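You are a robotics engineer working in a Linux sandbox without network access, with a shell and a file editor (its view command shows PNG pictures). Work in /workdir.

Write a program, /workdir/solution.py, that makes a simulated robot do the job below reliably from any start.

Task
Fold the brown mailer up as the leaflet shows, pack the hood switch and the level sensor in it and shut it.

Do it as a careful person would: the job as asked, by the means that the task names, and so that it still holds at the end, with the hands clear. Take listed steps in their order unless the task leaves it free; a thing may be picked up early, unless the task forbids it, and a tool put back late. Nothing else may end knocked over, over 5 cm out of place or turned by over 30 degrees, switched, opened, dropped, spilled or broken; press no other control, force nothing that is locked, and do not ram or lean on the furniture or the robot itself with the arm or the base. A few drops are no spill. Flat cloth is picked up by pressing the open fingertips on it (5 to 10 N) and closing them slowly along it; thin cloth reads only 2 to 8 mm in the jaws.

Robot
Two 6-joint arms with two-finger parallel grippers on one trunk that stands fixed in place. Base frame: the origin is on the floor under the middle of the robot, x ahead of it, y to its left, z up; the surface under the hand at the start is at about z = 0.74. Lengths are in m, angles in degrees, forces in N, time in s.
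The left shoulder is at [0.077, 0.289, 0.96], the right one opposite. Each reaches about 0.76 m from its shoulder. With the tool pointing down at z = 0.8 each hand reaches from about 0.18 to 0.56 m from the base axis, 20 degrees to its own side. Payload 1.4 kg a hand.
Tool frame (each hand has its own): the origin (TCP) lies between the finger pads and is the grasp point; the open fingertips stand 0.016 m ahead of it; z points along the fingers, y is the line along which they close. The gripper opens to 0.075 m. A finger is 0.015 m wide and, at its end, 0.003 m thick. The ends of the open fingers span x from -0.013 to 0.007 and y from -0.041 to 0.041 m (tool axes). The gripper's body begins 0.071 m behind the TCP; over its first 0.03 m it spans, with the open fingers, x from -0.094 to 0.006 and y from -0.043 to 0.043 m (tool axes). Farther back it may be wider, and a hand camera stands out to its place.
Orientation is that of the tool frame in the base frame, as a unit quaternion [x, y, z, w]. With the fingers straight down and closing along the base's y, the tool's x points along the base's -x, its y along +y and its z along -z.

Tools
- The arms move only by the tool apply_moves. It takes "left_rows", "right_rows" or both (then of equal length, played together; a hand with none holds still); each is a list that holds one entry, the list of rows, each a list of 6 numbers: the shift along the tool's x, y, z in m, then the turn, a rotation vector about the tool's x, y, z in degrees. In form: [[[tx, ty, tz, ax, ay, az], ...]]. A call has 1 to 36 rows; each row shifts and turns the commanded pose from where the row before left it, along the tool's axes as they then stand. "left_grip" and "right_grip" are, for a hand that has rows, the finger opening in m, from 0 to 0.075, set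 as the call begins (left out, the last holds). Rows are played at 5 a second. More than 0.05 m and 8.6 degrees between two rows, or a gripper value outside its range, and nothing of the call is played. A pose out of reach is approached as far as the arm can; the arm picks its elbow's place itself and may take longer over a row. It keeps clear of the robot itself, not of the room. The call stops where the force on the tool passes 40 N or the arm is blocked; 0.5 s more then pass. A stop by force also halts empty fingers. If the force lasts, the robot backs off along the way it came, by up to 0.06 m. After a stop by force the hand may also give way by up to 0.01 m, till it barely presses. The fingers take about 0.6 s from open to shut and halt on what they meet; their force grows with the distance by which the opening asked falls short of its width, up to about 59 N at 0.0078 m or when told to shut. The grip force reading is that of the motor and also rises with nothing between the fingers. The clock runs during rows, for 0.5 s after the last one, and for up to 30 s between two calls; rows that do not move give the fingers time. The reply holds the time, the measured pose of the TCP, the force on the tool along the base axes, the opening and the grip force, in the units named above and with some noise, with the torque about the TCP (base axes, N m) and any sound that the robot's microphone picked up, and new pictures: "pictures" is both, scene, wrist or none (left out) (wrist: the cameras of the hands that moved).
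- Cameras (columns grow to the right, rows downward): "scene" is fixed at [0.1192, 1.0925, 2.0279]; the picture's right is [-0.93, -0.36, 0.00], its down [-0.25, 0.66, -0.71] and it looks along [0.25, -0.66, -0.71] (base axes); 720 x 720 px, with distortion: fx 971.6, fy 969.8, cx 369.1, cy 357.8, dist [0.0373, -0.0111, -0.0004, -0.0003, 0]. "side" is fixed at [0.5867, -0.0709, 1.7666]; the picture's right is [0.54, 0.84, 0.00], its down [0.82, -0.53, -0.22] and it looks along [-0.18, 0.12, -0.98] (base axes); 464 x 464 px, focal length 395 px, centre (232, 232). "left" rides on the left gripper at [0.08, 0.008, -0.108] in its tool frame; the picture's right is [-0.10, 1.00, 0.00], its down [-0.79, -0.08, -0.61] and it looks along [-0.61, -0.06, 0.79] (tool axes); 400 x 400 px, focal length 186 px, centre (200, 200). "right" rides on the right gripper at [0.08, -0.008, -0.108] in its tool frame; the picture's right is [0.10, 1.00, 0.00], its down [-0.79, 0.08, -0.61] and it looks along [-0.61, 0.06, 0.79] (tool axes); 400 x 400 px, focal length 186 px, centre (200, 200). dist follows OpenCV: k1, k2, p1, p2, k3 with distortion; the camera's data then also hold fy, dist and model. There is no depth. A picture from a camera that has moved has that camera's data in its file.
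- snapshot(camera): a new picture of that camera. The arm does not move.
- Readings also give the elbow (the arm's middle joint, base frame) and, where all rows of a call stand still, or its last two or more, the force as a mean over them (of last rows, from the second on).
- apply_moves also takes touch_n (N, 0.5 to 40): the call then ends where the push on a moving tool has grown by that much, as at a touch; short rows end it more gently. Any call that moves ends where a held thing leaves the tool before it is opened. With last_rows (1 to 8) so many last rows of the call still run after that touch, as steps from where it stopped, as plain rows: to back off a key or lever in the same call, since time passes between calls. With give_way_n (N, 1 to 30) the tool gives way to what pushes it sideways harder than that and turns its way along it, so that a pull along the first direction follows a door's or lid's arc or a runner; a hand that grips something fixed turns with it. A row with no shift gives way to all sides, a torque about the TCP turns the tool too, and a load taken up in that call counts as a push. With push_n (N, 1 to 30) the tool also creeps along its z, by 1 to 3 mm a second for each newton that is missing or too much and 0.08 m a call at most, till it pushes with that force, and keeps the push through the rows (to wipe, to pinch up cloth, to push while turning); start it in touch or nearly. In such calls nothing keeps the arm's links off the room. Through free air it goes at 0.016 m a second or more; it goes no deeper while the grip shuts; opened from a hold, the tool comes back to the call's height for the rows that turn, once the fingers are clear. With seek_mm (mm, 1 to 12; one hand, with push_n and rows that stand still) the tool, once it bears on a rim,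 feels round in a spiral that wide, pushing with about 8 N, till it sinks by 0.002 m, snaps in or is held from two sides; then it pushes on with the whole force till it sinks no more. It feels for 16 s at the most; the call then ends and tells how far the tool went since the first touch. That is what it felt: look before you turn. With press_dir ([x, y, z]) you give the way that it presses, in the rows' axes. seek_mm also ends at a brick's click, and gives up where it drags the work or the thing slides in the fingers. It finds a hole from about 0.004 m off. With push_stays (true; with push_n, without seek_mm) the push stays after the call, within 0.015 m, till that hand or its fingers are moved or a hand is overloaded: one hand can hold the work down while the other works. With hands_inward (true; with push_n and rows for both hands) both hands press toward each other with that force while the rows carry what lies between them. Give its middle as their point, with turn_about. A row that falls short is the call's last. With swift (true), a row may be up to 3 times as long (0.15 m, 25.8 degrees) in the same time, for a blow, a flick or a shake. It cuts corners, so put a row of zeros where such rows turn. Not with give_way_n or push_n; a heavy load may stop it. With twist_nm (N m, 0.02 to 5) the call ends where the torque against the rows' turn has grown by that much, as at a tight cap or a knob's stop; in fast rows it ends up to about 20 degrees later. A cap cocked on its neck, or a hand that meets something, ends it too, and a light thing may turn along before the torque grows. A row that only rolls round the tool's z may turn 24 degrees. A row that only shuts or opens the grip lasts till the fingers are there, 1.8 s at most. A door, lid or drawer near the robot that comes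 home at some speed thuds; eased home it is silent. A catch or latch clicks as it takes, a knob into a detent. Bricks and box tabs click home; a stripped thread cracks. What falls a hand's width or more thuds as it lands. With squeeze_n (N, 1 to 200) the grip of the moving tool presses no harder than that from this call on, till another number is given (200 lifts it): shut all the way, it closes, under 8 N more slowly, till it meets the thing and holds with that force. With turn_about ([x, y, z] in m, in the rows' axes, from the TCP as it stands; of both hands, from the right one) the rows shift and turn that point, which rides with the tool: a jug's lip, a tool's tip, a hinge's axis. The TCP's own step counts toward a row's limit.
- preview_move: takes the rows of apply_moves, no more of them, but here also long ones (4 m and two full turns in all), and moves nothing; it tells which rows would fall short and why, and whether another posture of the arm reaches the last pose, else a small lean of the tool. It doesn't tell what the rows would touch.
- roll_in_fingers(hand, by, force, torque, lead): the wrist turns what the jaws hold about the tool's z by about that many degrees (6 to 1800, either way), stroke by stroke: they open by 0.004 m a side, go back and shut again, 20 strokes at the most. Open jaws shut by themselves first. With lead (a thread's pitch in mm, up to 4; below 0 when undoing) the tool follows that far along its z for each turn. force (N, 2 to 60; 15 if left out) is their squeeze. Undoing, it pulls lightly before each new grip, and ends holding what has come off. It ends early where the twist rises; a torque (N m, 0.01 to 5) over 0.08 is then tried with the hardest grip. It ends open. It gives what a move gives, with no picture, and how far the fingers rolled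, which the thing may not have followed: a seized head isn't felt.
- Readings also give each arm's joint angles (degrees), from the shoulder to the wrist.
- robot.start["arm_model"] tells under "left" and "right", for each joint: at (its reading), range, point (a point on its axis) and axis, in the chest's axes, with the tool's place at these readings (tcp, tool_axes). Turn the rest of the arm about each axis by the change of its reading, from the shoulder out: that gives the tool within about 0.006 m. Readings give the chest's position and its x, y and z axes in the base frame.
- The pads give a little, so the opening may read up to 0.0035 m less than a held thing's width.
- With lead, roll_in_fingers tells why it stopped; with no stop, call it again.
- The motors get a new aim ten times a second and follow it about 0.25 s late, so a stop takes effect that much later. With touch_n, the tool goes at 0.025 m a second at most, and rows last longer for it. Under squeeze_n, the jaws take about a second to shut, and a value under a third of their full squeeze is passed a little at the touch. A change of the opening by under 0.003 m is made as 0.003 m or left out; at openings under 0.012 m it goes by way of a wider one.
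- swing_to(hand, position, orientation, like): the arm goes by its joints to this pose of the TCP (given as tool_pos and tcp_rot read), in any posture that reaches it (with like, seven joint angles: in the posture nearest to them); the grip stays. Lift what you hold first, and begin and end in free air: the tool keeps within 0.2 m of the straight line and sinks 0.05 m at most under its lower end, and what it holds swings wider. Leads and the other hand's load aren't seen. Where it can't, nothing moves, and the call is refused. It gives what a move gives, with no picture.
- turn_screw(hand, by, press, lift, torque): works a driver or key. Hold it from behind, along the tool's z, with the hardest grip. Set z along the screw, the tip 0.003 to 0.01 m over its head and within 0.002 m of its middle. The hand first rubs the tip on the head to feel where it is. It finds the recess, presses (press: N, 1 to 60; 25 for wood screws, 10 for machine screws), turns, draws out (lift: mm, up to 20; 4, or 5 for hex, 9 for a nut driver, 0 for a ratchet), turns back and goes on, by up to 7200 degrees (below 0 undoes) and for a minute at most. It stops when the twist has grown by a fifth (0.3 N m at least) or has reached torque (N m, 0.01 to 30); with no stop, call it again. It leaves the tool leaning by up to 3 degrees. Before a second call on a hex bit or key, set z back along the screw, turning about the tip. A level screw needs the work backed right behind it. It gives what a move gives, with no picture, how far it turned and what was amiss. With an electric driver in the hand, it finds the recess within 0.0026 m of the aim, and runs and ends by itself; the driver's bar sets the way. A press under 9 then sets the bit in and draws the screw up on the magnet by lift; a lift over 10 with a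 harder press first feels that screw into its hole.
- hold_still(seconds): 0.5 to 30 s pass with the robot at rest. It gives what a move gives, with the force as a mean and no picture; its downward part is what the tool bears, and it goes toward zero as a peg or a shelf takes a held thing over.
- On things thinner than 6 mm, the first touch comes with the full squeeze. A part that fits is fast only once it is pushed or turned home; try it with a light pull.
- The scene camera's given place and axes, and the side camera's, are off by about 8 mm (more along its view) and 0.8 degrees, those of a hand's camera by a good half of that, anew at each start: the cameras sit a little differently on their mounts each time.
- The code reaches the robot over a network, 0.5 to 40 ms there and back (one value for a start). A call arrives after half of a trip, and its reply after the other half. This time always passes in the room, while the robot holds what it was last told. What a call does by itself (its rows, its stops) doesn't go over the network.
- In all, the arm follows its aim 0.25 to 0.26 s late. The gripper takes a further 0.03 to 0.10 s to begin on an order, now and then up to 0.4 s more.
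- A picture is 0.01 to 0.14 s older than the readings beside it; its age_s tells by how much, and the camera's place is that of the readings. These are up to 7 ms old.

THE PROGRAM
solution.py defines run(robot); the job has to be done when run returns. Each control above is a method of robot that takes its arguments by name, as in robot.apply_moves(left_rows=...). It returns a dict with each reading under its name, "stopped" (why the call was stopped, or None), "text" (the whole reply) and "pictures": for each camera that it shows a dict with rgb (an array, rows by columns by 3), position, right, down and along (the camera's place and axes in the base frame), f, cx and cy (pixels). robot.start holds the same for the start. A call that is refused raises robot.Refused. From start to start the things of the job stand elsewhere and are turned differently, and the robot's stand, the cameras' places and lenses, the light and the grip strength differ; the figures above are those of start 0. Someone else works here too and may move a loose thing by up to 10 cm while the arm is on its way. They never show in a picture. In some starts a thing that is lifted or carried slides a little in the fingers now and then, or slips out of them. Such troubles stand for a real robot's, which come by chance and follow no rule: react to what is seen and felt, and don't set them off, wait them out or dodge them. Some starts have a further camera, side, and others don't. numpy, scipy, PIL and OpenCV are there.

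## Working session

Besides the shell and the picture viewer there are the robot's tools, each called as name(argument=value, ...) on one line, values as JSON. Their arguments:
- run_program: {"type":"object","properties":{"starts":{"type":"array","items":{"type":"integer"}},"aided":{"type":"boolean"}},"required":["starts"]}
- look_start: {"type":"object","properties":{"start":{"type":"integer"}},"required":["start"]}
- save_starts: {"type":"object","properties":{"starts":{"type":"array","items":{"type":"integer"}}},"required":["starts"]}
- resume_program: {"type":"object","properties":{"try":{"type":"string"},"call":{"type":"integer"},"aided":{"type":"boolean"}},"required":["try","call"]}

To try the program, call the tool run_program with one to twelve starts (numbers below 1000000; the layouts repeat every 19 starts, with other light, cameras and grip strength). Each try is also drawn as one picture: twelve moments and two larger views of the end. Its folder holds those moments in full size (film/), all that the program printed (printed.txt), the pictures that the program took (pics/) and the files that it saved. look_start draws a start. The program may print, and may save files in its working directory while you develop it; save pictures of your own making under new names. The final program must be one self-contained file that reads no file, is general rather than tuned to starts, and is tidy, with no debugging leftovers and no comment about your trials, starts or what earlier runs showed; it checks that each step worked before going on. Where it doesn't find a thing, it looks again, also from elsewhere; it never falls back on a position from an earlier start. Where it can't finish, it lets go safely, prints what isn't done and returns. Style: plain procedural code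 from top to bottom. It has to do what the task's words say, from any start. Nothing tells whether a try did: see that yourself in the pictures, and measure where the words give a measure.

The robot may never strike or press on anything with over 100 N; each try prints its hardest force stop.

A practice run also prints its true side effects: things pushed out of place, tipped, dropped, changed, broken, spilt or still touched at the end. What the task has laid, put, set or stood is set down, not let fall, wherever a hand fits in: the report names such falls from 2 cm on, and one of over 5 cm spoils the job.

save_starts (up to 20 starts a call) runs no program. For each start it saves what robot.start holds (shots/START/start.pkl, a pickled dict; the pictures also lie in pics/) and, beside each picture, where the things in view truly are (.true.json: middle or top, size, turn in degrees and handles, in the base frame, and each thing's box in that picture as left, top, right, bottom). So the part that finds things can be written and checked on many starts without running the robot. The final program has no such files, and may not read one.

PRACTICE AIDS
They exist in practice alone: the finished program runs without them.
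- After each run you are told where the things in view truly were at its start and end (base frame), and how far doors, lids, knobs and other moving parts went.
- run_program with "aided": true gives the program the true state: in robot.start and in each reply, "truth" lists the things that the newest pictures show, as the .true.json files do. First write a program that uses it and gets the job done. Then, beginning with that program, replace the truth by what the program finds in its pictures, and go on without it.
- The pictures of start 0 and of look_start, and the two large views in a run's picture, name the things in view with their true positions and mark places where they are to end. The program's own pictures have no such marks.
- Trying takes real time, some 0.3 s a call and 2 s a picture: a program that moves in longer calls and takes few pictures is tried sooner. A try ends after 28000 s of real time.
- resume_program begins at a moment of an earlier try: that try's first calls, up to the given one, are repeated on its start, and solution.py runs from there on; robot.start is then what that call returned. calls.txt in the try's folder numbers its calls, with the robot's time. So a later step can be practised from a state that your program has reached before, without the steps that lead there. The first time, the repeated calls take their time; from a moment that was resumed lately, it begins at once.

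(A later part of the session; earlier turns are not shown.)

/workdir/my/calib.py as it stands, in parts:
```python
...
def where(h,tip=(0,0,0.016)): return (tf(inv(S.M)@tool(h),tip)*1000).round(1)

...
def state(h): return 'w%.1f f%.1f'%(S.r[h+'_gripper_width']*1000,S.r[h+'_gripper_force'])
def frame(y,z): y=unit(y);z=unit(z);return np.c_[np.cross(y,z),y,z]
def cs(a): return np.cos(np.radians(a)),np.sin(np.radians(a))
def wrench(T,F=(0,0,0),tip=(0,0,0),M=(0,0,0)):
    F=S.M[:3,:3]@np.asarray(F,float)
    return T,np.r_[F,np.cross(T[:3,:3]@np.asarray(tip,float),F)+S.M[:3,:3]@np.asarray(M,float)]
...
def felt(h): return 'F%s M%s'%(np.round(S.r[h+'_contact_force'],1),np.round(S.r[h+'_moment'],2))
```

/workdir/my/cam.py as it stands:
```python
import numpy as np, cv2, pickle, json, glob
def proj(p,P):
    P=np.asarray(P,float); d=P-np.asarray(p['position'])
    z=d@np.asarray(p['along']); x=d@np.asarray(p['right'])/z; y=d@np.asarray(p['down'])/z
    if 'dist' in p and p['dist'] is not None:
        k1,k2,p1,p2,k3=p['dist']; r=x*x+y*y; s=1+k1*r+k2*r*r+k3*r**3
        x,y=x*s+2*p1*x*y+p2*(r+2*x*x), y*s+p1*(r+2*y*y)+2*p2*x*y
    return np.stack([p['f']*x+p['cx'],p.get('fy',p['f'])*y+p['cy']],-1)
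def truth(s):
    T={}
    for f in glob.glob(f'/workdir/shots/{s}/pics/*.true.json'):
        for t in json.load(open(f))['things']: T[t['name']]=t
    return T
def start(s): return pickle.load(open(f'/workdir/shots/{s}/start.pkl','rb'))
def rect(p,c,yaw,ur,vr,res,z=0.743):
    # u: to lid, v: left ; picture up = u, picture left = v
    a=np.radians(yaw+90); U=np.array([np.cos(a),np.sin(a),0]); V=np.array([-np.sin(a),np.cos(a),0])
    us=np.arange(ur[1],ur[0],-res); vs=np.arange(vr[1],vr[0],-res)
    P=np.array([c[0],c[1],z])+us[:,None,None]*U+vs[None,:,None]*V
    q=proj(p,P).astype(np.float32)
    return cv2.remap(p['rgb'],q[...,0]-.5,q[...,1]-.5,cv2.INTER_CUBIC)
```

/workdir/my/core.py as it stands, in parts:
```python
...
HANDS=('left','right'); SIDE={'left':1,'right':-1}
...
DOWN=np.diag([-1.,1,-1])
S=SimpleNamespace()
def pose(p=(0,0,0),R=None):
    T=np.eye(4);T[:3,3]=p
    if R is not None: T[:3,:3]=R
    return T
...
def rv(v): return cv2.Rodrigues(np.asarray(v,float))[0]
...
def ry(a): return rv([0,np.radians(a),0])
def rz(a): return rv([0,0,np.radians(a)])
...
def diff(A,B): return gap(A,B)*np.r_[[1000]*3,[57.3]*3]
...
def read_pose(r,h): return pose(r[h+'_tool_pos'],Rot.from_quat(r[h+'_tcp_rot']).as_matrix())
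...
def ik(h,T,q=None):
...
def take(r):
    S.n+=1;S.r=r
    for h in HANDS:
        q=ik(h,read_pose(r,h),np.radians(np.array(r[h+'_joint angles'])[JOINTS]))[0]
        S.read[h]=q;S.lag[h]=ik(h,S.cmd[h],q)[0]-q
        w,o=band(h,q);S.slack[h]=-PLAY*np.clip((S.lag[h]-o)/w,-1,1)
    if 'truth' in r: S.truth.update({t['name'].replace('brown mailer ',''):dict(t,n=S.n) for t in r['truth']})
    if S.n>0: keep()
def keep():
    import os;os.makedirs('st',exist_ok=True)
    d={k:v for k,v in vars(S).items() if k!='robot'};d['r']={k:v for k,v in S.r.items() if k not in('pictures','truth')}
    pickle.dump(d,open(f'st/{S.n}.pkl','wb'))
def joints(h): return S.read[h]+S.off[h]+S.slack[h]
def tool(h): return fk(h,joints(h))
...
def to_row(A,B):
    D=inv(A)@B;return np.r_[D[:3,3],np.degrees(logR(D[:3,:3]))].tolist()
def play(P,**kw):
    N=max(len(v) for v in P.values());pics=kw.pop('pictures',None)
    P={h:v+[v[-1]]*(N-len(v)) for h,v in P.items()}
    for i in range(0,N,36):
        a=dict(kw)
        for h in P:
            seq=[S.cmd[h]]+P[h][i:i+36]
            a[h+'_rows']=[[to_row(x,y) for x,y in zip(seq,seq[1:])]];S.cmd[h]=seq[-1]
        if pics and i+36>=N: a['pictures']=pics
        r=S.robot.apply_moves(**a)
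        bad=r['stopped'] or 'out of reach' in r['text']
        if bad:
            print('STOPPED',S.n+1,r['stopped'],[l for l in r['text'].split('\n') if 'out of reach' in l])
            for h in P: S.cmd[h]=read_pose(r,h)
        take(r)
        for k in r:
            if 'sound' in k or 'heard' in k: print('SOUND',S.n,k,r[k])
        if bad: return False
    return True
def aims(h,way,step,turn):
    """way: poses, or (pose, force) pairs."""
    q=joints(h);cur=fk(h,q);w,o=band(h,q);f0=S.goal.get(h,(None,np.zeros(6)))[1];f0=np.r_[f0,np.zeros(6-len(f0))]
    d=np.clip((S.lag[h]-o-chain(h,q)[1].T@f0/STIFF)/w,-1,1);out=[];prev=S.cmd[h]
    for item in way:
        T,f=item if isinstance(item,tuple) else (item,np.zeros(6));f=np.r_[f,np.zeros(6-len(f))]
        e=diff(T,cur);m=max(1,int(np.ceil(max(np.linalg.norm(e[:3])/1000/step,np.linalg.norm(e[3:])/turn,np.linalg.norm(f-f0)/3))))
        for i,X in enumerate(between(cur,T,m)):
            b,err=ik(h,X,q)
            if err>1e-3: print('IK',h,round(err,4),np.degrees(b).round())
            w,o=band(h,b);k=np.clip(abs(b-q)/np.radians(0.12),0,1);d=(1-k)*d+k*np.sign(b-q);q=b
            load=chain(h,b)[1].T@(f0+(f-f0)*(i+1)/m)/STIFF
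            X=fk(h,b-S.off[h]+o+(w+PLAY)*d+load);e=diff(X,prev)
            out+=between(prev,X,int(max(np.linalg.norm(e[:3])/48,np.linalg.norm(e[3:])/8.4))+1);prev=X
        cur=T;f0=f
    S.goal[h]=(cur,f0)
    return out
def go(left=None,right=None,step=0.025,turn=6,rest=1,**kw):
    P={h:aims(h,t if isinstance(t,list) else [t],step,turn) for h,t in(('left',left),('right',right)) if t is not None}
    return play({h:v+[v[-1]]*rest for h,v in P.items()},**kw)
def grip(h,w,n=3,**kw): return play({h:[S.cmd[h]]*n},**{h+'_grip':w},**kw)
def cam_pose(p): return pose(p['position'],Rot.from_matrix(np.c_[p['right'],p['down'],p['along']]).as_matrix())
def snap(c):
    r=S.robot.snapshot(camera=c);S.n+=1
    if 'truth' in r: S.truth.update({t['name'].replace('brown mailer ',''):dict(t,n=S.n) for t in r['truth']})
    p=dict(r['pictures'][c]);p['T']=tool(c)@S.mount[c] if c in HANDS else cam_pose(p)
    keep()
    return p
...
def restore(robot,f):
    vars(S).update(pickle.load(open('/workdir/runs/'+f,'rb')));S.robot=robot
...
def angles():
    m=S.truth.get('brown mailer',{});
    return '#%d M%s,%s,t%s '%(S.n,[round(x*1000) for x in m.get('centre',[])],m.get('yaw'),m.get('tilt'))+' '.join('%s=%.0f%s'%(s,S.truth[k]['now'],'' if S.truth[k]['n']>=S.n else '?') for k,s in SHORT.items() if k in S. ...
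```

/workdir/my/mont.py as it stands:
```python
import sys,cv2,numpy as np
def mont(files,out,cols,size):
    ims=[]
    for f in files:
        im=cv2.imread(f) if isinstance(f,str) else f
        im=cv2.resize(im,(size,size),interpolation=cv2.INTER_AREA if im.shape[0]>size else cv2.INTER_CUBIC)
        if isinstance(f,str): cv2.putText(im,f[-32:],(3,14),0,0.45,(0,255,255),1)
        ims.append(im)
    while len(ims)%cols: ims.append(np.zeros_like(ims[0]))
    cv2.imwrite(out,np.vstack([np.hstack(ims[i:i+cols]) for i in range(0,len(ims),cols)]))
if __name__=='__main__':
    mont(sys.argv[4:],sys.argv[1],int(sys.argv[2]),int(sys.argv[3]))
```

```bash
cd /workdir && python3 - <<'E'
s=open('my/core.py').read()
s=s.replace("            if err>1e-3: print('IK',h,round(err,4),np.degrees(b).round())\n","            if err>1e-3: raise Stuck('IK %s %.4f %s'%(h,err,np.degrees(b).round()))\n            S.log.append((h,b,X))\n")
s=s.replace("S=SimpleNamespace()","S=SimpleNamespace(dry=False,log=[])\nclass Stuck(Exception): pass")
s=s.replace("if k!='robot'};d['r']","if k not in('robot','log','dry')};d['r']")
s=s.replace("""def play(P,**kw):
""","""def play(P,**kw):
    if S.dry:
        for h in P:
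            if h in S.goal: S.read[h]=ik(h,S.goal[h][0],joints(h))[0]-S.off[h];S.slack[h]=0*S.off[h]
            S.cmd[h]=P[h][-1]
            if h+'_grip' in kw: S.r[h+'_gripper_width']=kw[h+'_grip']
        return True
""")
s=s.replace("""def snap(c):
""","""def snap(c):
    if S.dry: return
""")
open('my/core.py','w').write(s)
E
cat > my/box.py <<'E'
from calib import *
X,Y,Z=np.eye(3)
MID=0.0014
PANELS={'front':('base',-X,.049),'back':('base',X,.049),'lid':('back',X,.1042),'tuck':('lid',X,.198)}
for h,s in SIDE.items():
    PANELS.update({h+' front ear':('front',s*Y,.085),h+' back ear':('back',s*Y,.085),h+' wing':('lid',s*Y,.077),
      h+' outer':('base',s*Y,.0882),h+' top':(h+' outer',s*Y,.1432),h+' inner':(h+' top',s*Y,.1502)})
TRUE={'front':'front wall','back':'back wall','lid':'lid','tuck':'tuck flap'}
for h in HANDS: TRUE.update({h+' front ear':h+' front ear',h+' back ear':h+' back ear',h+' wing':h+' lid wing',h+' outer':h+' outer wall',h+' top':h+' wall top',h+' inner':h+' inner wall'})
def panel(name,A):
    if name=='base': return np.eye(4)
    parent,d,r=PANELS[name];R=rv(np.cross(d,Z)*np.radians(A.get(name,0)));p=d*r+Z*MID
    return panel(parent,A)@pose(p-R@p,R)
def axis(name,A): return panel(name,A)[:3,:3]@np.cross(PANELS[name][1],Z)
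def grasp(p,z,y,cam,tip=(0,0,.016)):
    R=frame(y,z)
    if R[:,0]@cam<0: R=R@rz(180)
    return pose(np.asarray(p,float)-R@np.asarray(tip),R)
def true_A(): return {k:S.truth[v]['now'] for k,v in TRUE.items() if v in S.truth}
def tips(h):
    w=S.r[h+'_gripper_width'];return '%s %s'%(where(h,(.004,-w/2,.016)),where(h,(.004,w/2,.016)))
def dry(run,M=None):
    S.dry=True;S.log=[]
    try: run(None)
    except Stuck as e: print('STUCK',e)
    for h in HANDS:
        Q=np.array([q for k,q,T in S.log if k==h])
        if len(Q): L=S.arm[h]['lim'];print(h,'margins',np.degrees(np.minimum(Q-L[:,0],L[:,1]-Q).min(0)).round())
E
cat > solution.py <<'E'
import sys; sys.path.insert(0,'/workdir/my')
from box import *
def run(robot):
    restore(robot,'006_start13/state_24.pkl')
    h='left';w=.066;v=.04;ct,st=cs(25)
    G=grasp([-.0425-w/2,v,.0008],-Z*ct-Y*st,X,Y,(.004,0,.016));tip=(.004,w/2,.016)
    def T(a,dz=0): return S.M@pose(Z*dz)@pose([-.045,0,.002])@pose(R=ry(a))@pose([.045,0,-.002])@pose(Z*.0012)@G
    go(left=T(-2,.05),left_grip=w,step=.035,turn=8)
    go(left=T(-2,.004),step=.008);print(tips(h))
    go(left=wrench(T(-2),[0,0,-18],tip),step=.003);print(tips(h),angles())
    grip(h,0.045,n=8,squeeze_n=12);print(state(h),tips(h),angles())
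    for a in(5,10,20,30,40,50):
        go(left=wrench(T(a),[0,0,-18],tip,[0,min(a/25,1)*.3,0]),turn=3);print(a,tips(h),state(h),felt(h),angles())
        if a in (10,50): snap('left')
    snap('scene')
    grip(h,0.075,n=6,squeeze_n=200);print(state(h),angles())
    go(left=T(45,.02));print(angles())
    go(left=T(0,.07));print(angles())
    snap('left')
if __name__=='__main__': dry(run)
E
python3 solution.py | cut -c1-100
```

```text
[-108.5   40.     3.8] [-42.5  40.    6.1]
[-108.5   40.    -0.2] [-42.5  40.    2.1] #24 M[340, -37, 741],-93.0,t0 
w45.0 f0.1 [-98.   40.    0.2] [-53.   40.    1.7] #24 M[340, -37, 741],-93.0,t0 
5 [-97.8  40.    6.6] [-53.   40.    2.7] w45.0 f0.1 F[-5.8 -2.3 -3. ] M[-0.1 -0.1  0.1] #24 M[340, 
10 [-97.2  40.   11.2] [-52.9  40.    3.4] w45.0 f0.1 F[-5.8 -2.3 -3. ] M[-0.1 -0.1  0.1] #24 M[340,
20 [-94.8  40.   20.1] [-52.5  40.    4.7] w45.0 f0.1 F[-5.8 -2.3 -3. ] M[-0.1 -0.1  0.1] #24 M[340,
30 [-90.9  40.   28.5] [-51.9  40.    6. ] w45.0 f0.1 F[-5.8 -2.3 -3. ] M[-0.1 -0.1  0.1] #24 M[340,
40 [-85.6  40.   36.1] [-51.1  40.    7.1] w45.0 f0.1 F[-5.8 -2.3 -3. ] M[-0.1 -0.1  0.1] #24 M[340,
50 [-79.1  40.   42.6] [-50.1  40.    8.1] w45.0 f0.1 F[-5.8 -2.3 -3. ] M[-0.1 -0.1  0.1] #24 M[340,
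w75.0 f0.1 #24 M[340, -37, 741],-93.0,t0 
#24 M[340, -37, 741],-93.0,t0 
#24 M[340, -37, 741],-93.0,t0 
left margins [121.  50.  45.   8.  40.  60.]
```

resume_program(try="runs/006_start13", call=24, aided=true)

```text
start 13: the program ran to its end; ended at 62 s after 17 calls; force stops 0; side effects: none; picture: runs/012_start13/film.png
truly, at the start (base frame, m): brown mailer middle [0.34, -0.037, 0.741], turned -93.0 degrees; hood switch middle [0.396, 0.359, 0.748], turned -58.0 degrees; brown mailer inside top [0.344, -0.037, 0.743], turned -93.0 degrees; level sensor middle [0.442, -0.24, 0.748], turned -94.0 degrees; brown mailer right wall top middle [0.332, -0.184, 0.741], turned to -0.0 degrees (shut 90.0, open 0.0); brown mailer right outer wall middle [0.334, -0.153, 0.741], turned to -0.0 degrees (shut 90.0, open 0.0); brown mailer right inner wall middle [0.331, -0.214, 0.741], turned to -0.0 degrees (shut 90.0, open 0.0); brown mailer right back ear middle [0.409, -0.147, 0.741], turned to 0.0 degrees (shut 90.0, open 0.0); brown mailer right front ear middle [0.259, -0.139, 0.741], turned to -0.0 degrees (shut 90.0, open 0.0); brown mailer right lid wing middle [0.486, -0.142, 0.741], turned to 0.0 degrees (shut 90.0, open 0.0); brown mailer back wall middle [0.417, -0.041, 0.741], turned to -0.0 degrees (shut 90.0, open 0.0); brown mailer left front ear middle [0.271, 0.073, 0.741], turned to -0.0 degrees (shut 90.0, open 0.0); brown mailer front wall middle [0.264, -0.033, 0.741], turned to 0.0 degrees (shut 90.0, open 0.0); brown mailer left outer wall middle [0.346, 0.079, 0.741], turned to -0.0 degrees (shut 90.0, open 0.0); brown mailer left wall top middle [0.348, 0.11, 0.741], turned to -0.0 degrees (shut 90.0, open 0.0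); brown mailer left inner wall middle [0.349, 0.139, 0.741], turned to -0.0 degrees (shut 90.0, open 0.0)
truly, at the end (base frame, m): brown mailer middle [0.344, -0.037, 0.742], turned -93.0 degrees; hood switch middle [0.396, 0.359, 0.748], turned -58.0 degrees; brown mailer inside top [0.348, -0.037, 0.743], turned -93.0 degrees; level sensor middle [0.442, -0.24, 0.748], turned -94.0 degrees; brown mailer front wall middle [0.269, -0.032, 0.746], turned to 9.0 degrees (shut 90.0, open 0.0); brown mailer left front ear middle [0.276, 0.073, 0.746], turned to 0.0 degrees (shut 90.0, open 0.0); brown mailer left outer wall middle [0.351, 0.079, 0.742], turned to 0.0 degrees (shut 90.0, open 0.0); brown mailer left wall top middle [0.353, 0.11, 0.742], turned to -0.0 degrees (shut 90.0, open 0.0); brown mailer right front ear middle [0.264, -0.138, 0.746], turned to 0.0 degrees (shut 90.0, open 0.0); brown mailer left inner wall middle [0.354, 0.14, 0.742], turned to -0.0 degrees (shut 90.0, open 0.0); brown mailer back wall middle [0.421, -0.041, 0.742], turned to -0.0 degrees (shut 90.0, open 0.0); brown mailer left back ear middle [0.425, 0.065, 0.742], turned to 0.0 degrees (shut 90.0, open 0.0); brown mailer right outer wall middle [0.338, -0.152, 0.742], turned to 0.0 degrees (shut 90.0, open 0.0); brown mailer right wall top middle [0.336, -0.183, 0.742], turned to -0.0 degrees (shut 90.0, open 0.0); brown mailer right back ear middle [0.414, -0.147, 0.742], turned to 0.0 degrees (shut 90.0, open 0.0); brown mailer right inner wall middle [0.335, -0.213, 0.742], turned to -0.0 degrees (shut 90.0, open 0.0)
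truly, parts that move: brown mailer right wall top turns from 90 (shut) to 0 (open) degrees: -0 at the start, -0 to -0 on the way, -0 at the end; brown mailer right outer wall turns from 90 (shut) to 0 (open) degrees: -0 at the start, -0 to -0 on the way, 0 at the end; brown mailer right inner wall turns from 90 (shut) to 0 (open) degrees: -0 at the start, -0 to -0 on the way, -0 at the end; brown mailer right back ear turns from 90 (shut) to 0 (open) degrees: 0 at the start, 0 to 0 on the way, 0 at the end; brown mailer right front ear turns from 90 (shut) to 0 (open) degrees: -0 at the start, -0 to -0 on the way, 0 at the end; brown mailer right lid wing turns from 90 (shut) to 0 (open) degrees: 0 at the start, 0 to 0 on the way, 0 at the end; brown mailer back wall turns from 90 (shut) to 0 (open) degrees: -0 at the start, -0 to -0 on the way, -0 at the end; brown mailer left front ear turns from 90 (shut) to 0 (open) degrees: -0 at the start, -0 to -0 on the way, 0 at the end
[-108.8   40.     3.4] [-43.   39.6   5.7]
[-115.1   44.    -1.4] [-49.2  43.5  -0.3] #27 M[340, -37, 741],-93.0,t0 
w58.0 f11.1 [-109.1   44.7   -1.4] [-51.1  44.9  -0.2] #28 M[338, -37, 742],-93.0,t0 
5 [-107.1   42.7    7.6] [-49.8  42.7   1.6] w57.6 f10.3 F[-4.4  2.9 20.9] M[-0.08 -0.83  0.13] #29 M[338, -37, 741],-93.0,t0 F=8
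10 [-105.9   42.6   13.4] [-49.8  42.6   2.4] w57.2 f9.2 F[-5.   3.5 20.8] M[-0.09 -0.84  0.09] #30 M[338, -37, 741],-93.0,t0 F=14
20 [-100.8   42.6   22.9] [-48.7  42.8   3. ] w55.8 f9.8 F[-4.   3.1 19.2] M[-0.08 -0.74  0.03] #32 M[338, -37, 741],-93.0,t0 F=24
30 [-93.   43.3  27.6] [-53.7  43.9   3.4] w46.1 f0.1 F[-2.5  0.8 18.8] M[ 0.08 -0.18  0.  ] #33 M[339, -36, 742],-93.0,t0 F=9
40 [-86.5  43.1  33.3] [-52.1  44.3   2.7] w46.1 f0.0 F[-6.   2.8 18.8] M[ 0.02 -0.24  0.13] #34 M[339, -36, 742],-93.0,t0 F=9
50 [-80.   42.8  39.1] [-51.8  44.3   3.1] w45.7 f0.0 F[-7.6  2.9 18. ] M[ 0.02 -0.18  0.1 ] #35 M[339, -36, 742],-93.0,t0 F=9
w73.1 f0.0 #38 M[339, -36, 742],-93.0,t0 F=9
#39 M[344, -37, 742],-93.0,t0 F=9
#40 M[344, -37, 742],-93.0,t0 F=9
```

```bash
cd /workdir && cat > /tmp/c.py <<'E'
import sys; sys.path.insert(0,'/workdir/my')
from box import *
import cam
acc={}
for s in range(19):
    T=cam.truth(s);m=T['brown mailer'];M=pose([*m['centre'][:2],.74],rz(m['yaw']+90))
    for k,v in TRUE.items():
        t=T.get('brown mailer '+v)
        if t: acc.setdefault(k,[]).append(tf(inv(M),t['centre'])*1000)
for k,v in acc.items(): print(k,len(v),np.mean(v,0).round(1),np.std(v,0).round(1))
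print(cam.truth(13)['brown mailer front wall']);print(cam.truth(13)['brown mailer']);print(cam.truth(13)['level sensor'])
E
python3 /tmp/c.py
```

```text
front 11 [-76.1  -0.    1. ] [0.3 0.4 0. ]
back 14 [76.9 -0.2  1. ] [0.4 0.5 0. ]
left front ear 12 [-74.8 106.    1. ] [0.6 0.5 0. ]
left back ear 12 [ 75.2 106.    1. ] [0.8 0.6 0. ]
left outer 12 [  0.1 115.9   1. ] [0.7 0.3 0. ]
left top 10 [  0.2 146.6   1. ] [0.9 0.4 0. ]
left inner 11 [  0.4 176.7   1. ] [1.  0.4 0. ]
right front ear 16 [ -74.8 -106.3    1. ] [0.5 0.5 0. ]
right back ear 15 [  75.4 -106.1    1. ] [0.6 0.5 0. ]
right outer 16 [   0.5 -116.2    1. ] [0.6 0.3 0. ]
right top 16 [   0.2 -147.     1. ] [0.7 0.3 0. ]
right inner 16 [   0.2 -176.9    1. ] [0.7 0.5 0. ]
lid 8 [151.5   0.1   1. ] [0.3 0.9 0. ]
tuck 3 [222.8  -0.2   1. ] [0.  1.3 0. ]
left wing 5 [151.8  96.9   1. ] [0.4 0.6 0. ]
right wing 9 [151.9 -96.5   1. ] [0.6 1.1 0. ]
{'name': 'brown mailer front wall', 'centre': [0.264, -0.033, 0.741], 'moves': 'turns', 'axis': [0.05, 1.0, 0.0], 'pivot': [0.291, -0.035, 0.741], 'now': 0.0, 'shut_open': [90.0, 0.0], 'box': [93, 105, 187, 136]}
{'name': 'brown mailer', 'centre': [0.34, -0.037, 0.741], 'size': [0.176, 0.098, 0.003], 'yaw': -93.0, 'tilt': 0, 'foot_top_z': [0.74, 0.743], 'box': [101, 135, 190, 178]}
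{'name': 'level sensor', 'centre': [0.442, -0.24, 0.748], 'size': [0.068, 0.048, 0.017], 'yaw': -94.0, 'tilt': 0, 'foot_top_z': [0.74, 0.757], 'box': [65, 191, 93, 210]}
```

```bash
cd /workdir && python3 - <<'E'
s=open('my/box.py').read()
s+='''
CENTRE={'base':(0,0),'front':(-76.3,0),'back':(76.7,0),'lid':(151.4,0),'tuck':(222.8,0)}
for h,s in SIDE.items(): CENTRE.update({h+' front ear':(-75,106.1*s),h+' back ear':(75,106.1*s),h+' outer':(0,116*s),h+' top':(0,146.8*s),h+' inner':(0,176.8*s),h+' wing':(151.8,96.6*s)})
def truth_pose(truth=None):
    truth=truth or S.truth;n=max(t['n'] for t in truth.values());A={k:truth[v]['now'] for k,v in TRUE.items() if v in truth};P=[];Q=[]
    for k,v in dict(TRUE,base='brown mailer').items():
        if v in truth and truth[v]['n']==n: P.append(tf(panel(k,A),np.r_[CENTRE[k],1.4]/1000)[:2]);Q.append(truth[v]['centre'][:2])
    P=np.array(P);Q=np.array(Q);p=P-P.mean(0);q=Q-Q.mean(0)
    a=np.degrees(np.arctan2((p[:,0]*q[:,1]-p[:,1]*q[:,0]).sum(),(p*q).sum()))
    return pose([*(Q.mean(0)-rz(a)[:2,:2]@P.mean(0)),.74],rz(a)),A
def sync():
    """Dev: take the mailer's state from the truth."""
    if S.dry: return
    T,A=truth_pose()
    if not hasattr(S,'bias'): S.bias=S.M@inv(T)
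    S.M=S.bias@T;S.A=A
def about(p,w): R=rv(w);return pose(p-R@p,R)
def sh(v): return pose(np.asarray(v,float))
def straddle(h,name,side,edge,tilt,cam,lean,press=18,squeeze=12,c=.010,M=.2):
    parent,d,r=PANELS[name];k=np.cross(d,Z);a0=S.A.get(name,0)
    w=min(.075,c+(edge-r)*cs(a0)[0]+.005);p=d*(r-c)+np.asarray(side)+Z*.002
    G=grasp(p+d*w/2,-Z+np.asarray(tilt),d,cam,(.004,0,.016));tip=tf(inv(G),p)
    T=lambda a,dz=0: S.M@sh(Z*dz)@about(p,k*np.radians(a))@G
    go(**{h:T(-2,.03+(edge-r)*cs(a0)[1]),h+'_grip':w},step=.035,turn=8)
    go(**{h:T(-2,.003)},step=.01)
    go(**{h:[wrench(T(-2,-.001),-2*Z,tip),wrench(T(-2,-.001),-press*Z,tip)]},step=.002);print('pressed',tips(h))
    grip(h,0.03,n=7,squeeze_n=squeeze);print(state(h),tips(h))
    go(**{h:[wrench(T(a),-press*Z,tip,k*M*min(1,a/25)) for a in np.linspace(0,lean,7)[1:]]},turn=8);print(tips(h),state(h),felt(h),angles())
    snap(h)
    w=min(.075,S.r[h+'_gripper_width']+.008)
    grip(h,w,n=4,squeeze_n=200)
    go(**{h:[T(lean),S.M@sh((Z*cs(lean)[0]-d*cs(lean)[1])*.01)@inv(S.M)@T(lean),T(lean/2,.06)]});sync();print(angles())
    snap(h)
def fold(h,name,G,a0,a1,opening=.02,squeeze=25,M=.2,N=3,back=.05):
    T=lambda a,s=0: S.M@panel(name,dict(S.A,**{name:a}))@G@sh(-Z*s)
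    k=axis(name,S.A)
    go(**{h:T(a0,back),h+'_grip':opening},step=.035,turn=8)
    go(**{h:T(a0)},step=.012);print('at',where(h),angles());snap(h)
    grip(h,0.0,n=7,squeeze_n=squeeze);print(state(h),felt(h),angles())
    for a in a1:
        go(**{h:[wrench(T(b),-N*Z,(0,0,.016),k*M) for b in np.linspace(a0,a,int(abs(a-a0)/6)+2)[1:]]},turn=6);a0=a
        print(a,'err',diff(tool(h),T(a)).round(1),state(h),felt(h),angles())
    snap(h);snap('scene')
    return T
'''
open('my/box.py','w').write(s)
E
cat > solution.py <<'E'
import sys; sys.path.insert(0,'/workdir/my')
from box import *
def run(robot):
    restore(robot,'006_start13/state_24.pkl');S.A={};sync()
    h='left';ct,st=cs(25)
    straddle(h,'front',Y*.04,.1042,-Y*.47,Y,45)
    straddle(h,'front',Y*.04,.1042,-Y*.47,Y,45)
    if S.dry: S.A['front']=40
    G=grasp([-.049-.02,.04,MID],X-Y*.4,Z,Y)
    T=fold(h,'front',G,max(45,S.A['front']),(70,90,105,118))
    grip(h,.03,squeeze_n=200);print(angles())
    go(left=T(95));print(angles())
    go(left=T(95,.06));sync();print(angles());snap(h);snap('scene')
if __name__=='__main__': dry(run)
E
python3 solution.py | cut -c1-100 | tail -2
```

```text
#24 M[340, -37, 741],-93.0,t0 
left margins [96. 56. 23. 13. 43. 62.]
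```

resume_program(try="runs/006_start13", call=24, aided=true)

```text
start 13: the program ran to its end; ended at 87 s after 33 calls; force stops 0; side effects: none; picture: runs/013_start13/film.png
truly, at the start (base frame, m): brown mailer middle [0.34, -0.037, 0.741], turned -93.0 degrees; hood switch middle [0.396, 0.359, 0.748], turned -58.0 degrees; brown mailer inside top [0.344, -0.037, 0.743], turned -93.0 degrees; level sensor middle [0.442, -0.24, 0.748], turned -94.0 degrees; brown mailer right wall top middle [0.332, -0.184, 0.741], turned to -0.0 degrees (shut 90.0, open 0.0); brown mailer right outer wall middle [0.334, -0.153, 0.741], turned to -0.0 degrees (shut 90.0, open 0.0); brown mailer right inner wall middle [0.331, -0.214, 0.741], turned to -0.0 degrees (shut 90.0, open 0.0); brown mailer right back ear middle [0.409, -0.147, 0.741], turned to 0.0 degrees (shut 90.0, open 0.0); brown mailer right front ear middle [0.259, -0.139, 0.741], turned to -0.0 degrees (shut 90.0, open 0.0); brown mailer right lid wing middle [0.486, -0.142, 0.741], turned to 0.0 degrees (shut 90.0, open 0.0); brown mailer back wall middle [0.417, -0.041, 0.741], turned to -0.0 degrees (shut 90.0, open 0.0); brown mailer left front ear middle [0.271, 0.073, 0.741], turned to -0.0 degrees (shut 90.0, open 0.0); brown mailer front wall middle [0.264, -0.033, 0.741], turned to 0.0 degrees (shut 90.0, open 0.0); brown mailer left outer wall middle [0.346, 0.079, 0.741], turned to -0.0 degrees (shut 90.0, open 0.0); brown mailer left wall top middle [0.348, 0.11, 0.741], turned to -0.0 degrees (shut 90.0, open 0.0); brown mailer left inner wall middle [0.349, 0.139, 0.741], turned to -0.0 degrees (shut 90.0, open 0.0)
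truly, at the end (base frame, m): brown mailer middle [0.339, 0.023, 0.742], turned -100.0 degrees; hood switch middle [0.396, 0.359, 0.748], turned -58.0 degrees; brown mailer inside top [0.343, 0.022, 0.743], turned -100.0 degrees; level sensor middle [0.442, -0.24, 0.748], turned -94.0 degrees; brown mailer front wall middle [0.265, 0.036, 0.75], turned to 19.1 degrees (shut 90.0, open 0.0); brown mailer left front ear middle [0.284, 0.14, 0.75], turned to 1.4 degrees (shut 90.0, open 0.0); brown mailer left outer wall middle [0.358, 0.137, 0.742], turned to 0.7 degrees (shut 90.0, open 0.0); brown mailer left wall top middle [0.363, 0.168, 0.742], turned to -0.0 degrees (shut 90.0, open 0.0); brown mailer left inner wall middle [0.368, 0.197, 0.743], turned to -0.0 degrees (shut 90.0, open 0.0); brown mailer right front ear middle [0.249, -0.069, 0.75], turned to 1.3 degrees (shut 90.0, open 0.0); brown mailer back wall middle [0.414, 0.01, 0.742], turned to -0.2 degrees (shut 90.0, open 0.0); brown mailer left back ear middle [0.43, 0.115, 0.742], turned to 0.1 degrees (shut 90.0, open 0.0); brown mailer right outer wall middle [0.319, -0.091, 0.742], turned to 0.6 degrees (shut 90.0, open 0.0); brown mailer right wall top middle [0.314, -0.122, 0.742], turned to -0.0 degrees (shut 90.0, open 0.0); brown mailer right back ear middle [0.395, -0.094, 0.742], turned to 0.1 degrees (shut 90.0, open 0.0); brown mailer lid middle [0.488, -0.002, 0.742], turned to 0.4 degrees (shut 90.0, open 0.0)
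truly, parts that move: brown mailer right wall top turns from 90 (shut) to 0 (open) degrees: -0 at the start, -0 to -0 on the way, -0 at the end; brown mailer right outer wall turns from 90 (shut) to 0 (open) degrees: -0 at the start, -0 to 2.3 on the way, 0.6 at the end; brown mailer right inner wall turns from 90 (shut) to 0 (open) degrees: -0 at the start, -0 to -0 on the way, -0 at the end; brown mailer right back ear turns from 90 (shut) to 0 (open) degrees: 0 at the start, 0 to 0.1 on the way, 0.1 at the end; brown mailer right front ear turns from 90 (shut) to 0 (open) degrees: -0 at the start, -0 to 1.3 on the way, 1.3 at the end; brown mailer right lid wing turns from 90 (shut) to 0 (open) degrees: 0 at the start, 0 to 0 on the way, 0 at the end; brown mailer back wall turns from 90 (shut) to 0 (open) degrees: -0 at the start, -0.9 to -0 on the way, -0.2 at the end; brown mailer left front ear turns from 90 (shut) to 0 (open) degrees: -0 at the start, -0 to 1.4 on the way, 1.4 at the end
pressed [-114.1   42.7   -1.3] [-44.3  42.6  -0.1]
w63.0 f12.2 [-110.    43.1   -1.5] [-47.   43.5  -0.5]
[-74.2  40.   35. ] [-42.1  40.9   3. ] w45.4 f0.0 F[-5.1  2.7 16.8] M[ 0.06 -0.27  0.26] #29 M[338, -37, 741],-93.0,t0 F=13
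#32 M[336, -36, 742],-94.0,t0 F=13
STOPPED 36 None ["left hand out of reach, approached as far as the arm can: row 8 (row 8: the arm would meet the robot's body; short by 0.006 m and 1.0 degrees)"]
pressed [-112.3   42.9   -1.4] [-43.9  43.   -0.5]
w61.6 f9.5 [-108.    43.    -1.6] [-46.4  42.9  -0.6]
STOPPED 38 None ["left hand out of reach, approached as far as the arm can: row 1 (row 1: the arm would meet the robot's body; short by 0.009 m and 2.0 degrees)"]
[-109.4   44.2   -4. ] [-47.8  44.2  -3.6] w61.6 f8.5 F[-3.1  1.4 23.5] M[-0.04 -0.74  0.25] #38 M[335, -36, 741],-94.0,t0 F=13
STOPPED 41 None ["left hand out of reach, approached as far as the arm can: row 1 (row 1: the arm would meet the robot's body; short by 0.017 m and 5.0 degrees)"]
#41 M[335, -36, 741],-94.0,t0 F=13
STOPPED 43 None ["left hand out of reach, approached as far as the arm can: row 1 (row 1: the arm would meet the robot's body; short by 0.008 m and 5.0 degrees)"]
STOPPED 44 None ["left hand out of reach, approached as far as the arm can: row 3 (row 3: the arm would meet the robot's body; short by 0.003 m and 6.0 degrees)"]
at [-84.9  39.4   5.3] #44 M[340, -37, 742],-94.0,t0 F=16 lo=0
w28.4 f26.5 F[-1.9  1.3 23.3] M[-0.14 -0.65 -0.2 ] #46 M[340, -37, 742],-94.0,t0 F=16 lo=0
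STOPPED 47 None ["left hand out of reach, approached as far as the arm can: row 1 (row 1: the arm would meet the robot's body; short by 0.009 m and 6.0 degrees)"]
70 err [-26.    2.2 -15.   -0.8  11.1  -1.9] w28.4 f26.9 F[-2.1  1.2 23.4] M[-0.26 -0.74 -0.29] #47 M[340, -37, 742],-94.0,t0 F=16 lo=0
90 err [-10.1   4.  -10.8  -0.2   3.5   1.3] w28.1 f23.5 F[-7.2 -0.2 24. ] M[-0.13 -0.94  0.19] #48 M[364, -33, 742],-91.0,t0 F=28 lo=0
105 err [-10.6   6.9  -2.5  -1.8   5.6   3.2] w28.1 f23.5 F[-5.  -0.8 26.6] M[-0.19 -0.97  0.01] #49 M[364, -33, 741],-91.0,t0 F=44 lo=0
118 err [-8.2  7.6  5.4 -3.2  6.7  6. ] w28.1 f23.7 F[-0.9 -2.5 28.1] M[-0.08 -0.92 -0.18] #50 M[364, -33, 741],-91.0,t0 F=58 lo=0
#53 M[358, -23, 753],-93.0,t14 F=14 B=-1 lfe=1 rfe=1 lo=3 ro=2 lid=-0
#54 M[343, -21, 753],-99.0,t13 F=14 B=-1 lfe=1 rfe=1 lo=3 ro=2 lid=-0
#55 M[339, 23, 742],-100.0,t0 F=19 lfe=1 rfe=1 lo=1 ro=1
```

```bash
cd /workdir && cat > solution.py <<'E'
import sys; sys.path.insert(0,'/workdir/my')
from box import *
def prev(h,P):
    seq=[S.cmd[h]]+P
    return S.robot.preview_move(**{h+'_rows':[[to_row(a,b) for a,b in zip(seq,seq[1:])]]})
def run(robot):
    restore(robot,'006_start13/state_24.pkl')
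    h='left';out=[]
    for z in(.72,.76,.85,.95):
        for y in(-.08,0,.1):
            for az,t in((0,0),(-90,0),(-90,25),(-45,0)):
                R=rx(-t)@rz(az)@DOWN
                P=[pose([.36,y,z],R)]+[pose([x,y,z],R) for x in np.arange(.34,.09,-.01)]
                r=prev(h,P);out.append((z,y,az,t,r))
    pickle.dump(out,open('prev.pkl','wb'));print(out[1][-1])
E
```

```text
(no output)
```

resume_program(try="runs/006_start13", call=24)

```text
start 13: the program ran to its end; ended at 32 s after 48 calls; force stops 0; side effects: none; picture: runs/014_start13/film.png
truly, at the start (base frame, m): brown mailer middle [0.34, -0.037, 0.741], turned -93.0 degrees; hood switch middle [0.396, 0.359, 0.748], turned -58.0 degrees; brown mailer inside top [0.344, -0.037, 0.743], turned -93.0 degrees; level sensor middle [0.442, -0.24, 0.748], turned -94.0 degrees; brown mailer right wall top middle [0.332, -0.184, 0.741], turned to -0.0 degrees (shut 90.0, open 0.0); brown mailer right outer wall middle [0.334, -0.153, 0.741], turned to -0.0 degrees (shut 90.0, open 0.0); brown mailer right inner wall middle [0.331, -0.214, 0.741], turned to -0.0 degrees (shut 90.0, open 0.0); brown mailer right back ear middle [0.409, -0.147, 0.741], turned to 0.0 degrees (shut 90.0, open 0.0); brown mailer right front ear middle [0.259, -0.139, 0.741], turned to -0.0 degrees (shut 90.0, open 0.0); brown mailer right lid wing middle [0.486, -0.142, 0.741], turned to 0.0 degrees (shut 90.0, open 0.0); brown mailer back wall middle [0.417, -0.041, 0.741], turned to -0.0 degrees (shut 90.0, open 0.0); brown mailer left front ear middle [0.271, 0.073, 0.741], turned to -0.0 degrees (shut 90.0, open 0.0); brown mailer front wall middle [0.264, -0.033, 0.741], turned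 to 0.0 degrees (shut 90.0, open 0.0); brown mailer left outer wall middle [0.346, 0.079, 0.741], turned to -0.0 degrees (shut 90.0, open 0.0); brown mailer left wall top middle [0.348, 0.11, 0.741], turned to -0.0 degrees (shut 90.0, open 0.0); brown mailer left inner wall middle [0.349, 0.139, 0.741], turned to -0.0 degrees (shut 90.0, open 0.0)
truly, at the end (base frame, m): brown mailer middle [0.34, -0.037, 0.741], turned -93.0 degrees; hood switch middle [0.396, 0.359, 0.748], turned -58.0 degrees; brown mailer inside top [0.344, -0.037, 0.743], turned -93.0 degrees; level sensor middle [0.442, -0.24, 0.748], turned -94.0 degrees; brown mailer right inner wall middle [0.331, -0.214, 0.741], turned to -0.0 degrees (shut 90.0, open 0.0); brown mailer right wall top middle [0.332, -0.184, 0.741], turned to -0.0 degrees (shut 90.0, open 0.0); brown mailer right outer wall middle [0.334, -0.153, 0.741], turned to -0.0 degrees (shut 90.0, open 0.0); brown mailer left inner wall middle [0.349, 0.139, 0.741], turned to -0.0 degrees (shut 90.0, open 0.0); brown mailer right front ear middle [0.259, -0.139, 0.741], turned to -0.0 degrees (shut 90.0, open 0.0); brown mailer right back ear middle [0.409, -0.147, 0.741], turned to 0.0 degrees (shut 90.0, open 0.0); brown mailer left wall top middle [0.348, 0.11, 0.741], turned to -0.0 degrees (shut 90.0, open 0.0); brown mailer left outer wall middle [0.346, 0.079, 0.741], turned to -0.0 degrees (shut 90.0, open 0.0); brown mailer right lid wing middle [0.486, -0.142, 0.741], turned to 0.0 degrees (shut 90.0, open 0.0); brown mailer left front ear middle [0.271, 0.073, 0.741], turned to -0.0 degrees (shut 90.0, open 0.0); brown mailer left back ear middle [0.421, 0.065, 0.741], turned to 0.0 degrees (shut 90.0, open 0.0); brown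 mailer front wall middle [0.264, -0.033, 0.741], turned to 0.0 degrees (shut 90.0, open 0.0)
truly, parts that move: brown mailer right wall top turns from 90 (shut) to 0 (open) degrees: -0 at the start, -0 to -0 on the way, -0 at the end; brown mailer right outer wall turns from 90 (shut) to 0 (open) degrees: -0 at the start, -0 to -0 on the way, -0 at the end; brown mailer right inner wall turns from 90 (shut) to 0 (open) degrees: -0 at the start, -0 to -0 on the way, -0 at the end; brown mailer right back ear turns from 90 (shut) to 0 (open) degrees: 0 at the start, 0 to 0 on the way, 0 at the end; brown mailer right front ear turns from 90 (shut) to 0 (open) degrees: -0 at the start, -0 to -0 on the way, -0 at the end; brown mailer right lid wing turns from 90 (shut) to 0 (open) degrees: 0 at the start, 0 to 0 on the way, 0 at the end; brown mailer back wall turns from 90 (shut) to 0 (open) degrees: -0 at the start, -0 to -0 on the way, -0 at the end; brown mailer left front ear turns from 90 (shut) to 0 (open) degrees: -0 at the start, -0 to -0 on the way, -0 at the end
{'stopped': None, 'text': "left hand would fall short: row 16, 17, 18, 19, 20, 21, 22, 23, 24, 25, 26 (row 16: the arm would meet the robot's body; short by 0.007 m and 0.0 degrees; no clear posture reaches the last pose from here)", 'left hand would fall short': "row 16, 17, 18, 19, 20, 21, 22, 23, 24, 25, 26 (row 16: the arm would meet the robot's body; short by 0.007 m and 0.0 degrees; no clear posture reaches the last pose from here)", 'pictures': {}}
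```

```bash
cd /workdir && python3 - <<'E'
import pickle,re,numpy as np
out=pickle.load(open('runs/014_start13/prev.pkl','rb'))
xs=np.r_[.36,np.arange(.34,.09,-.01)]
line=''
for i,(z,y,az,t,r) in enumerate(out):
    m=re.search(r'\(row (\d+): (.*?); short by ([\d.]+) m',r['text'])
    s='%.3f %s'%(xs[int(m[1])-1]+float(m[3]),m[2][-12:]) if m else 'free'
    line+=' | az%d t%d: %s'%(az,t,s)
    if i%4==3: print(z,y,line);line=''
E
python3 my/mont.py my/a.png 2 720 shots/7/pics/000_scene.png shots/16/pics/000_scene.png shots/17/pics/000_scene.png shots/2/pics/000_scene.png
```

```text
0.72 -0.08  | az0 t0: 0.266 robot's body | az-90 t0: 0.207 robot's body | az-90 t25: 0.227 robot's body | az-45 t0: 0.236 robot's body
0.72 0  | az0 t0: 0.267 robot's body | az-90 t0: 0.207 robot's body | az-90 t25: 0.227 robot's body | az-45 t0: 0.236 robot's body
0.72 0.1  | az0 t0: 0.267 robot's body | az-90 t0: 0.207 robot's body | az-90 t25: 0.227 robot's body | az-45 t0: 0.236 robot's body
0.76 -0.08  | az0 t0: 0.170 robot's body | az-90 t0: 0.227 robot's body | az-90 t25: 0.227 robot's body | az-45 t0: 0.213 robot's body
0.76 0  | az0 t0: 0.170 robot's body | az-90 t0: 0.227 robot's body | az-90 t25: 0.227 robot's body | az-45 t0: 0.214 robot's body
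0.76 0.1  | az0 t0: 0.171 robot's body | az-90 t0: 0.227 robot's body | az-90 t25: 0.227 robot's body | az-45 t0: 0.214 robot's body
0.85 -0.08  | az0 t0: 0.170 robot's body | az-90 t0: 0.208 robot's body | az-90 t25: 0.208 robot's body | az-45 t0: 0.369 he shoulder)
0.85 0  | az0 t0: 0.170 robot's body | az-90 t0: 0.208 robot's body | az-90 t25: 0.208 robot's body | az-45 t0: 0.199 robot's body
0.85 0.1  | az0 t0: 0.171 robot's body | az-90 t0: 0.208 robot's body | az-90 t25: 0.208 robot's body | az-45 t0: 0.200 robot's body
0.95 -0.08  | az0 t0: 0.418 he shoulder) | az-90 t0: 0.429 he shoulder) | az-90 t25: free | az-45 t0: 0.435 he shoulder)
0.95 0  | az0 t0: free | az-90 t0: free | az-90 t25: free | az-45 t0: 0.366 he shoulder)
0.95 0.1  | az0 t0: free | az-90 t0: free | az-90 t25: free | az-45 t0: free
```

View /workdir/my/a.png

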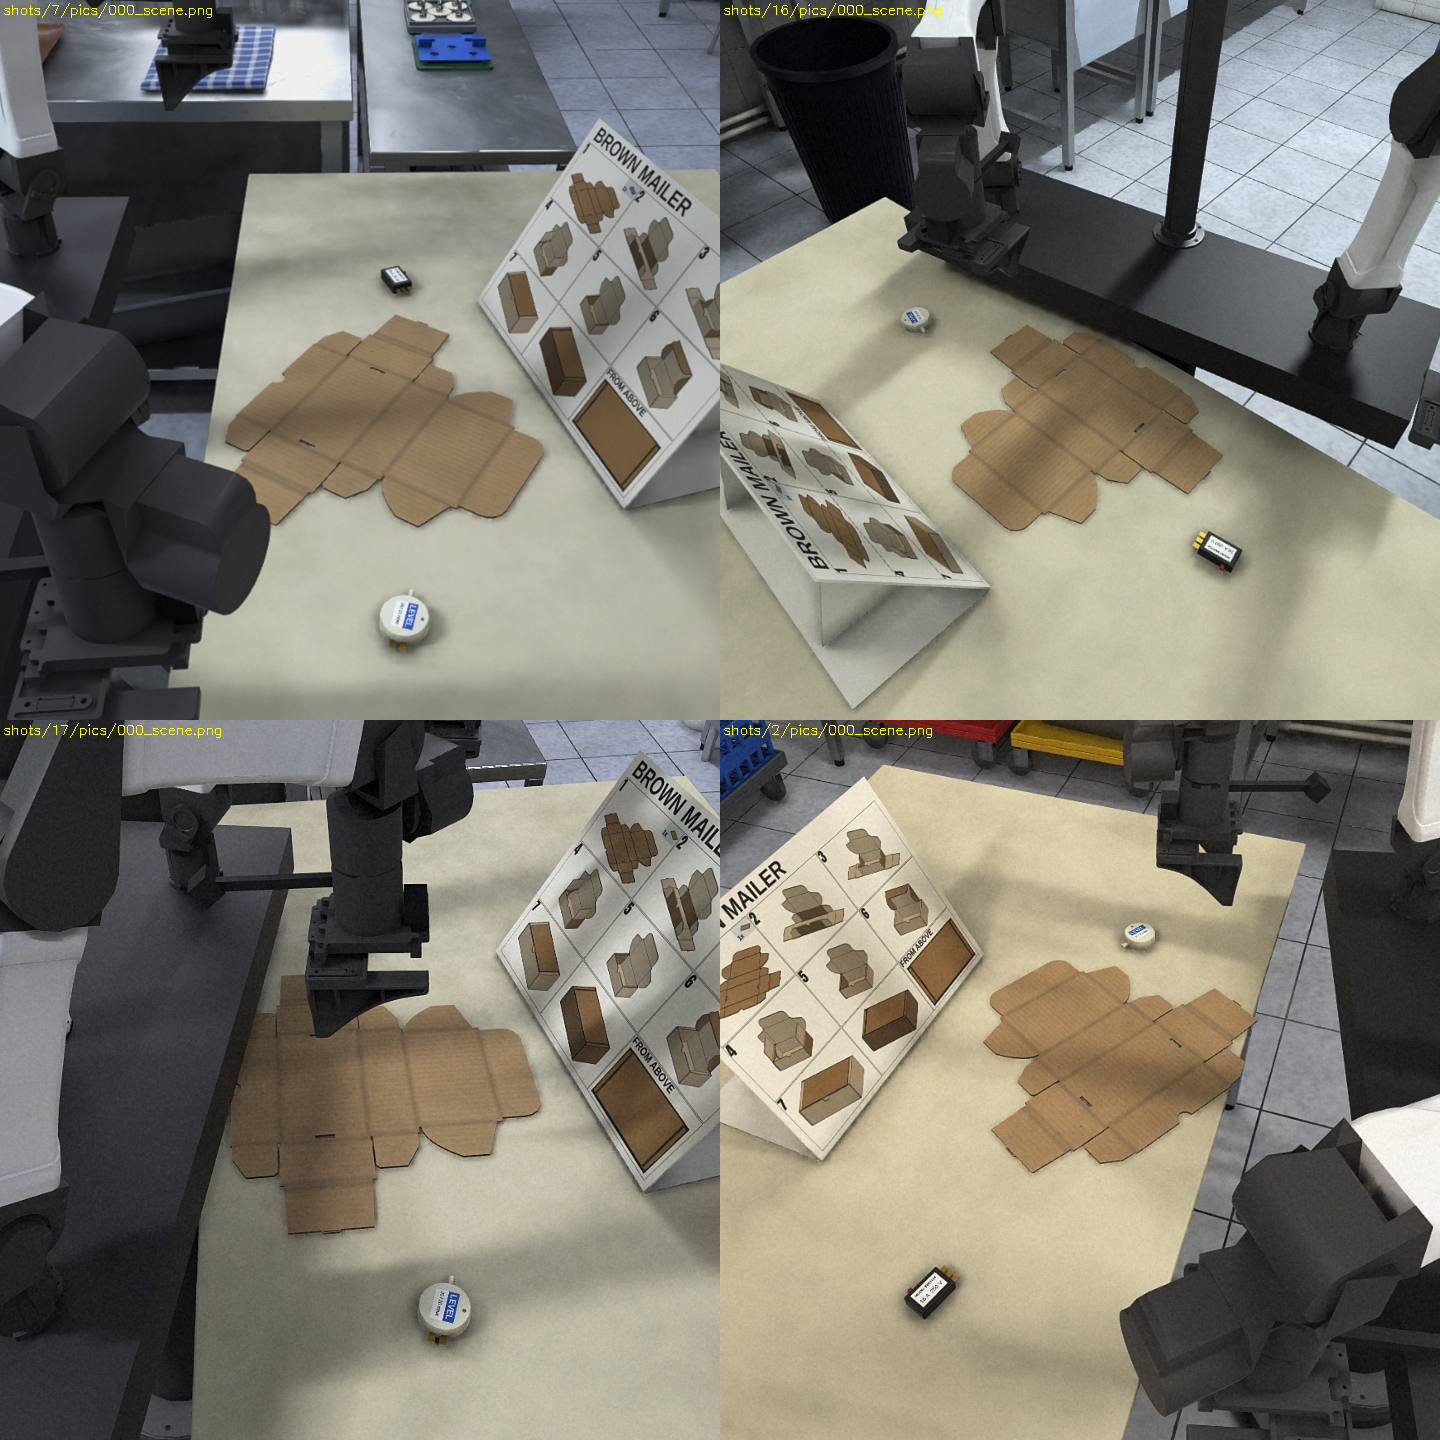

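```bash
cd /workdir && python3 - <<'E'
s=open('my/box.py').read()
s=s.replace("""    go(**{h:[wrench(T(a),-press*Z,tip,k*M*min(1,a/25)) for a in np.linspace(0,lean,7)[1:]]},turn=8);print(tips(h),state(h),felt(h),angles())
""","""    for b in np.linspace(0,lean,9)[1:].reshape(4,2):
        go(**{h:[wrench(T(a),-press*Z,tip,k*M*min(1,a/25)) for a in b]},turn=8,rest=0);print(tips(h),state(h),angles().split(',t')[-1])
""")
open('my/box.py','w').write(s)
s=open('my/core.py').read()
s=s.replace("""            for h in P: S.cmd[h]=read_pose(r,h)
        take(r)""","""            for h in P: S.cmd[h]=read_pose(r,h)
        take(r)
        if 'out of reach' in r['text']: raise Stuck('reach')""")
open('my/core.py','w').write(s)
E
cat > solution.py <<'E'
import sys; sys.path.insert(0,'/workdir/my')
from box import *
def run(robot):
    restore(robot,'006_start13/state_24.pkl');S.A={};sync()
    h='left'
    straddle(h,'back',Y*.093,.102,-Y*.3,Y,48,22,16,.014)
    straddle(h,'back',Y*.100,.102,-Y*.3,Y,48,22,16,.014)
if __name__=='__main__': dry(run)
E
python3 solution.py | cut -c1-100 | tail -2
```

```text
#24 M[340, -37, 741],-93.0,t0 
left margins [123.  70.  34.  26.  69.  58.]
```

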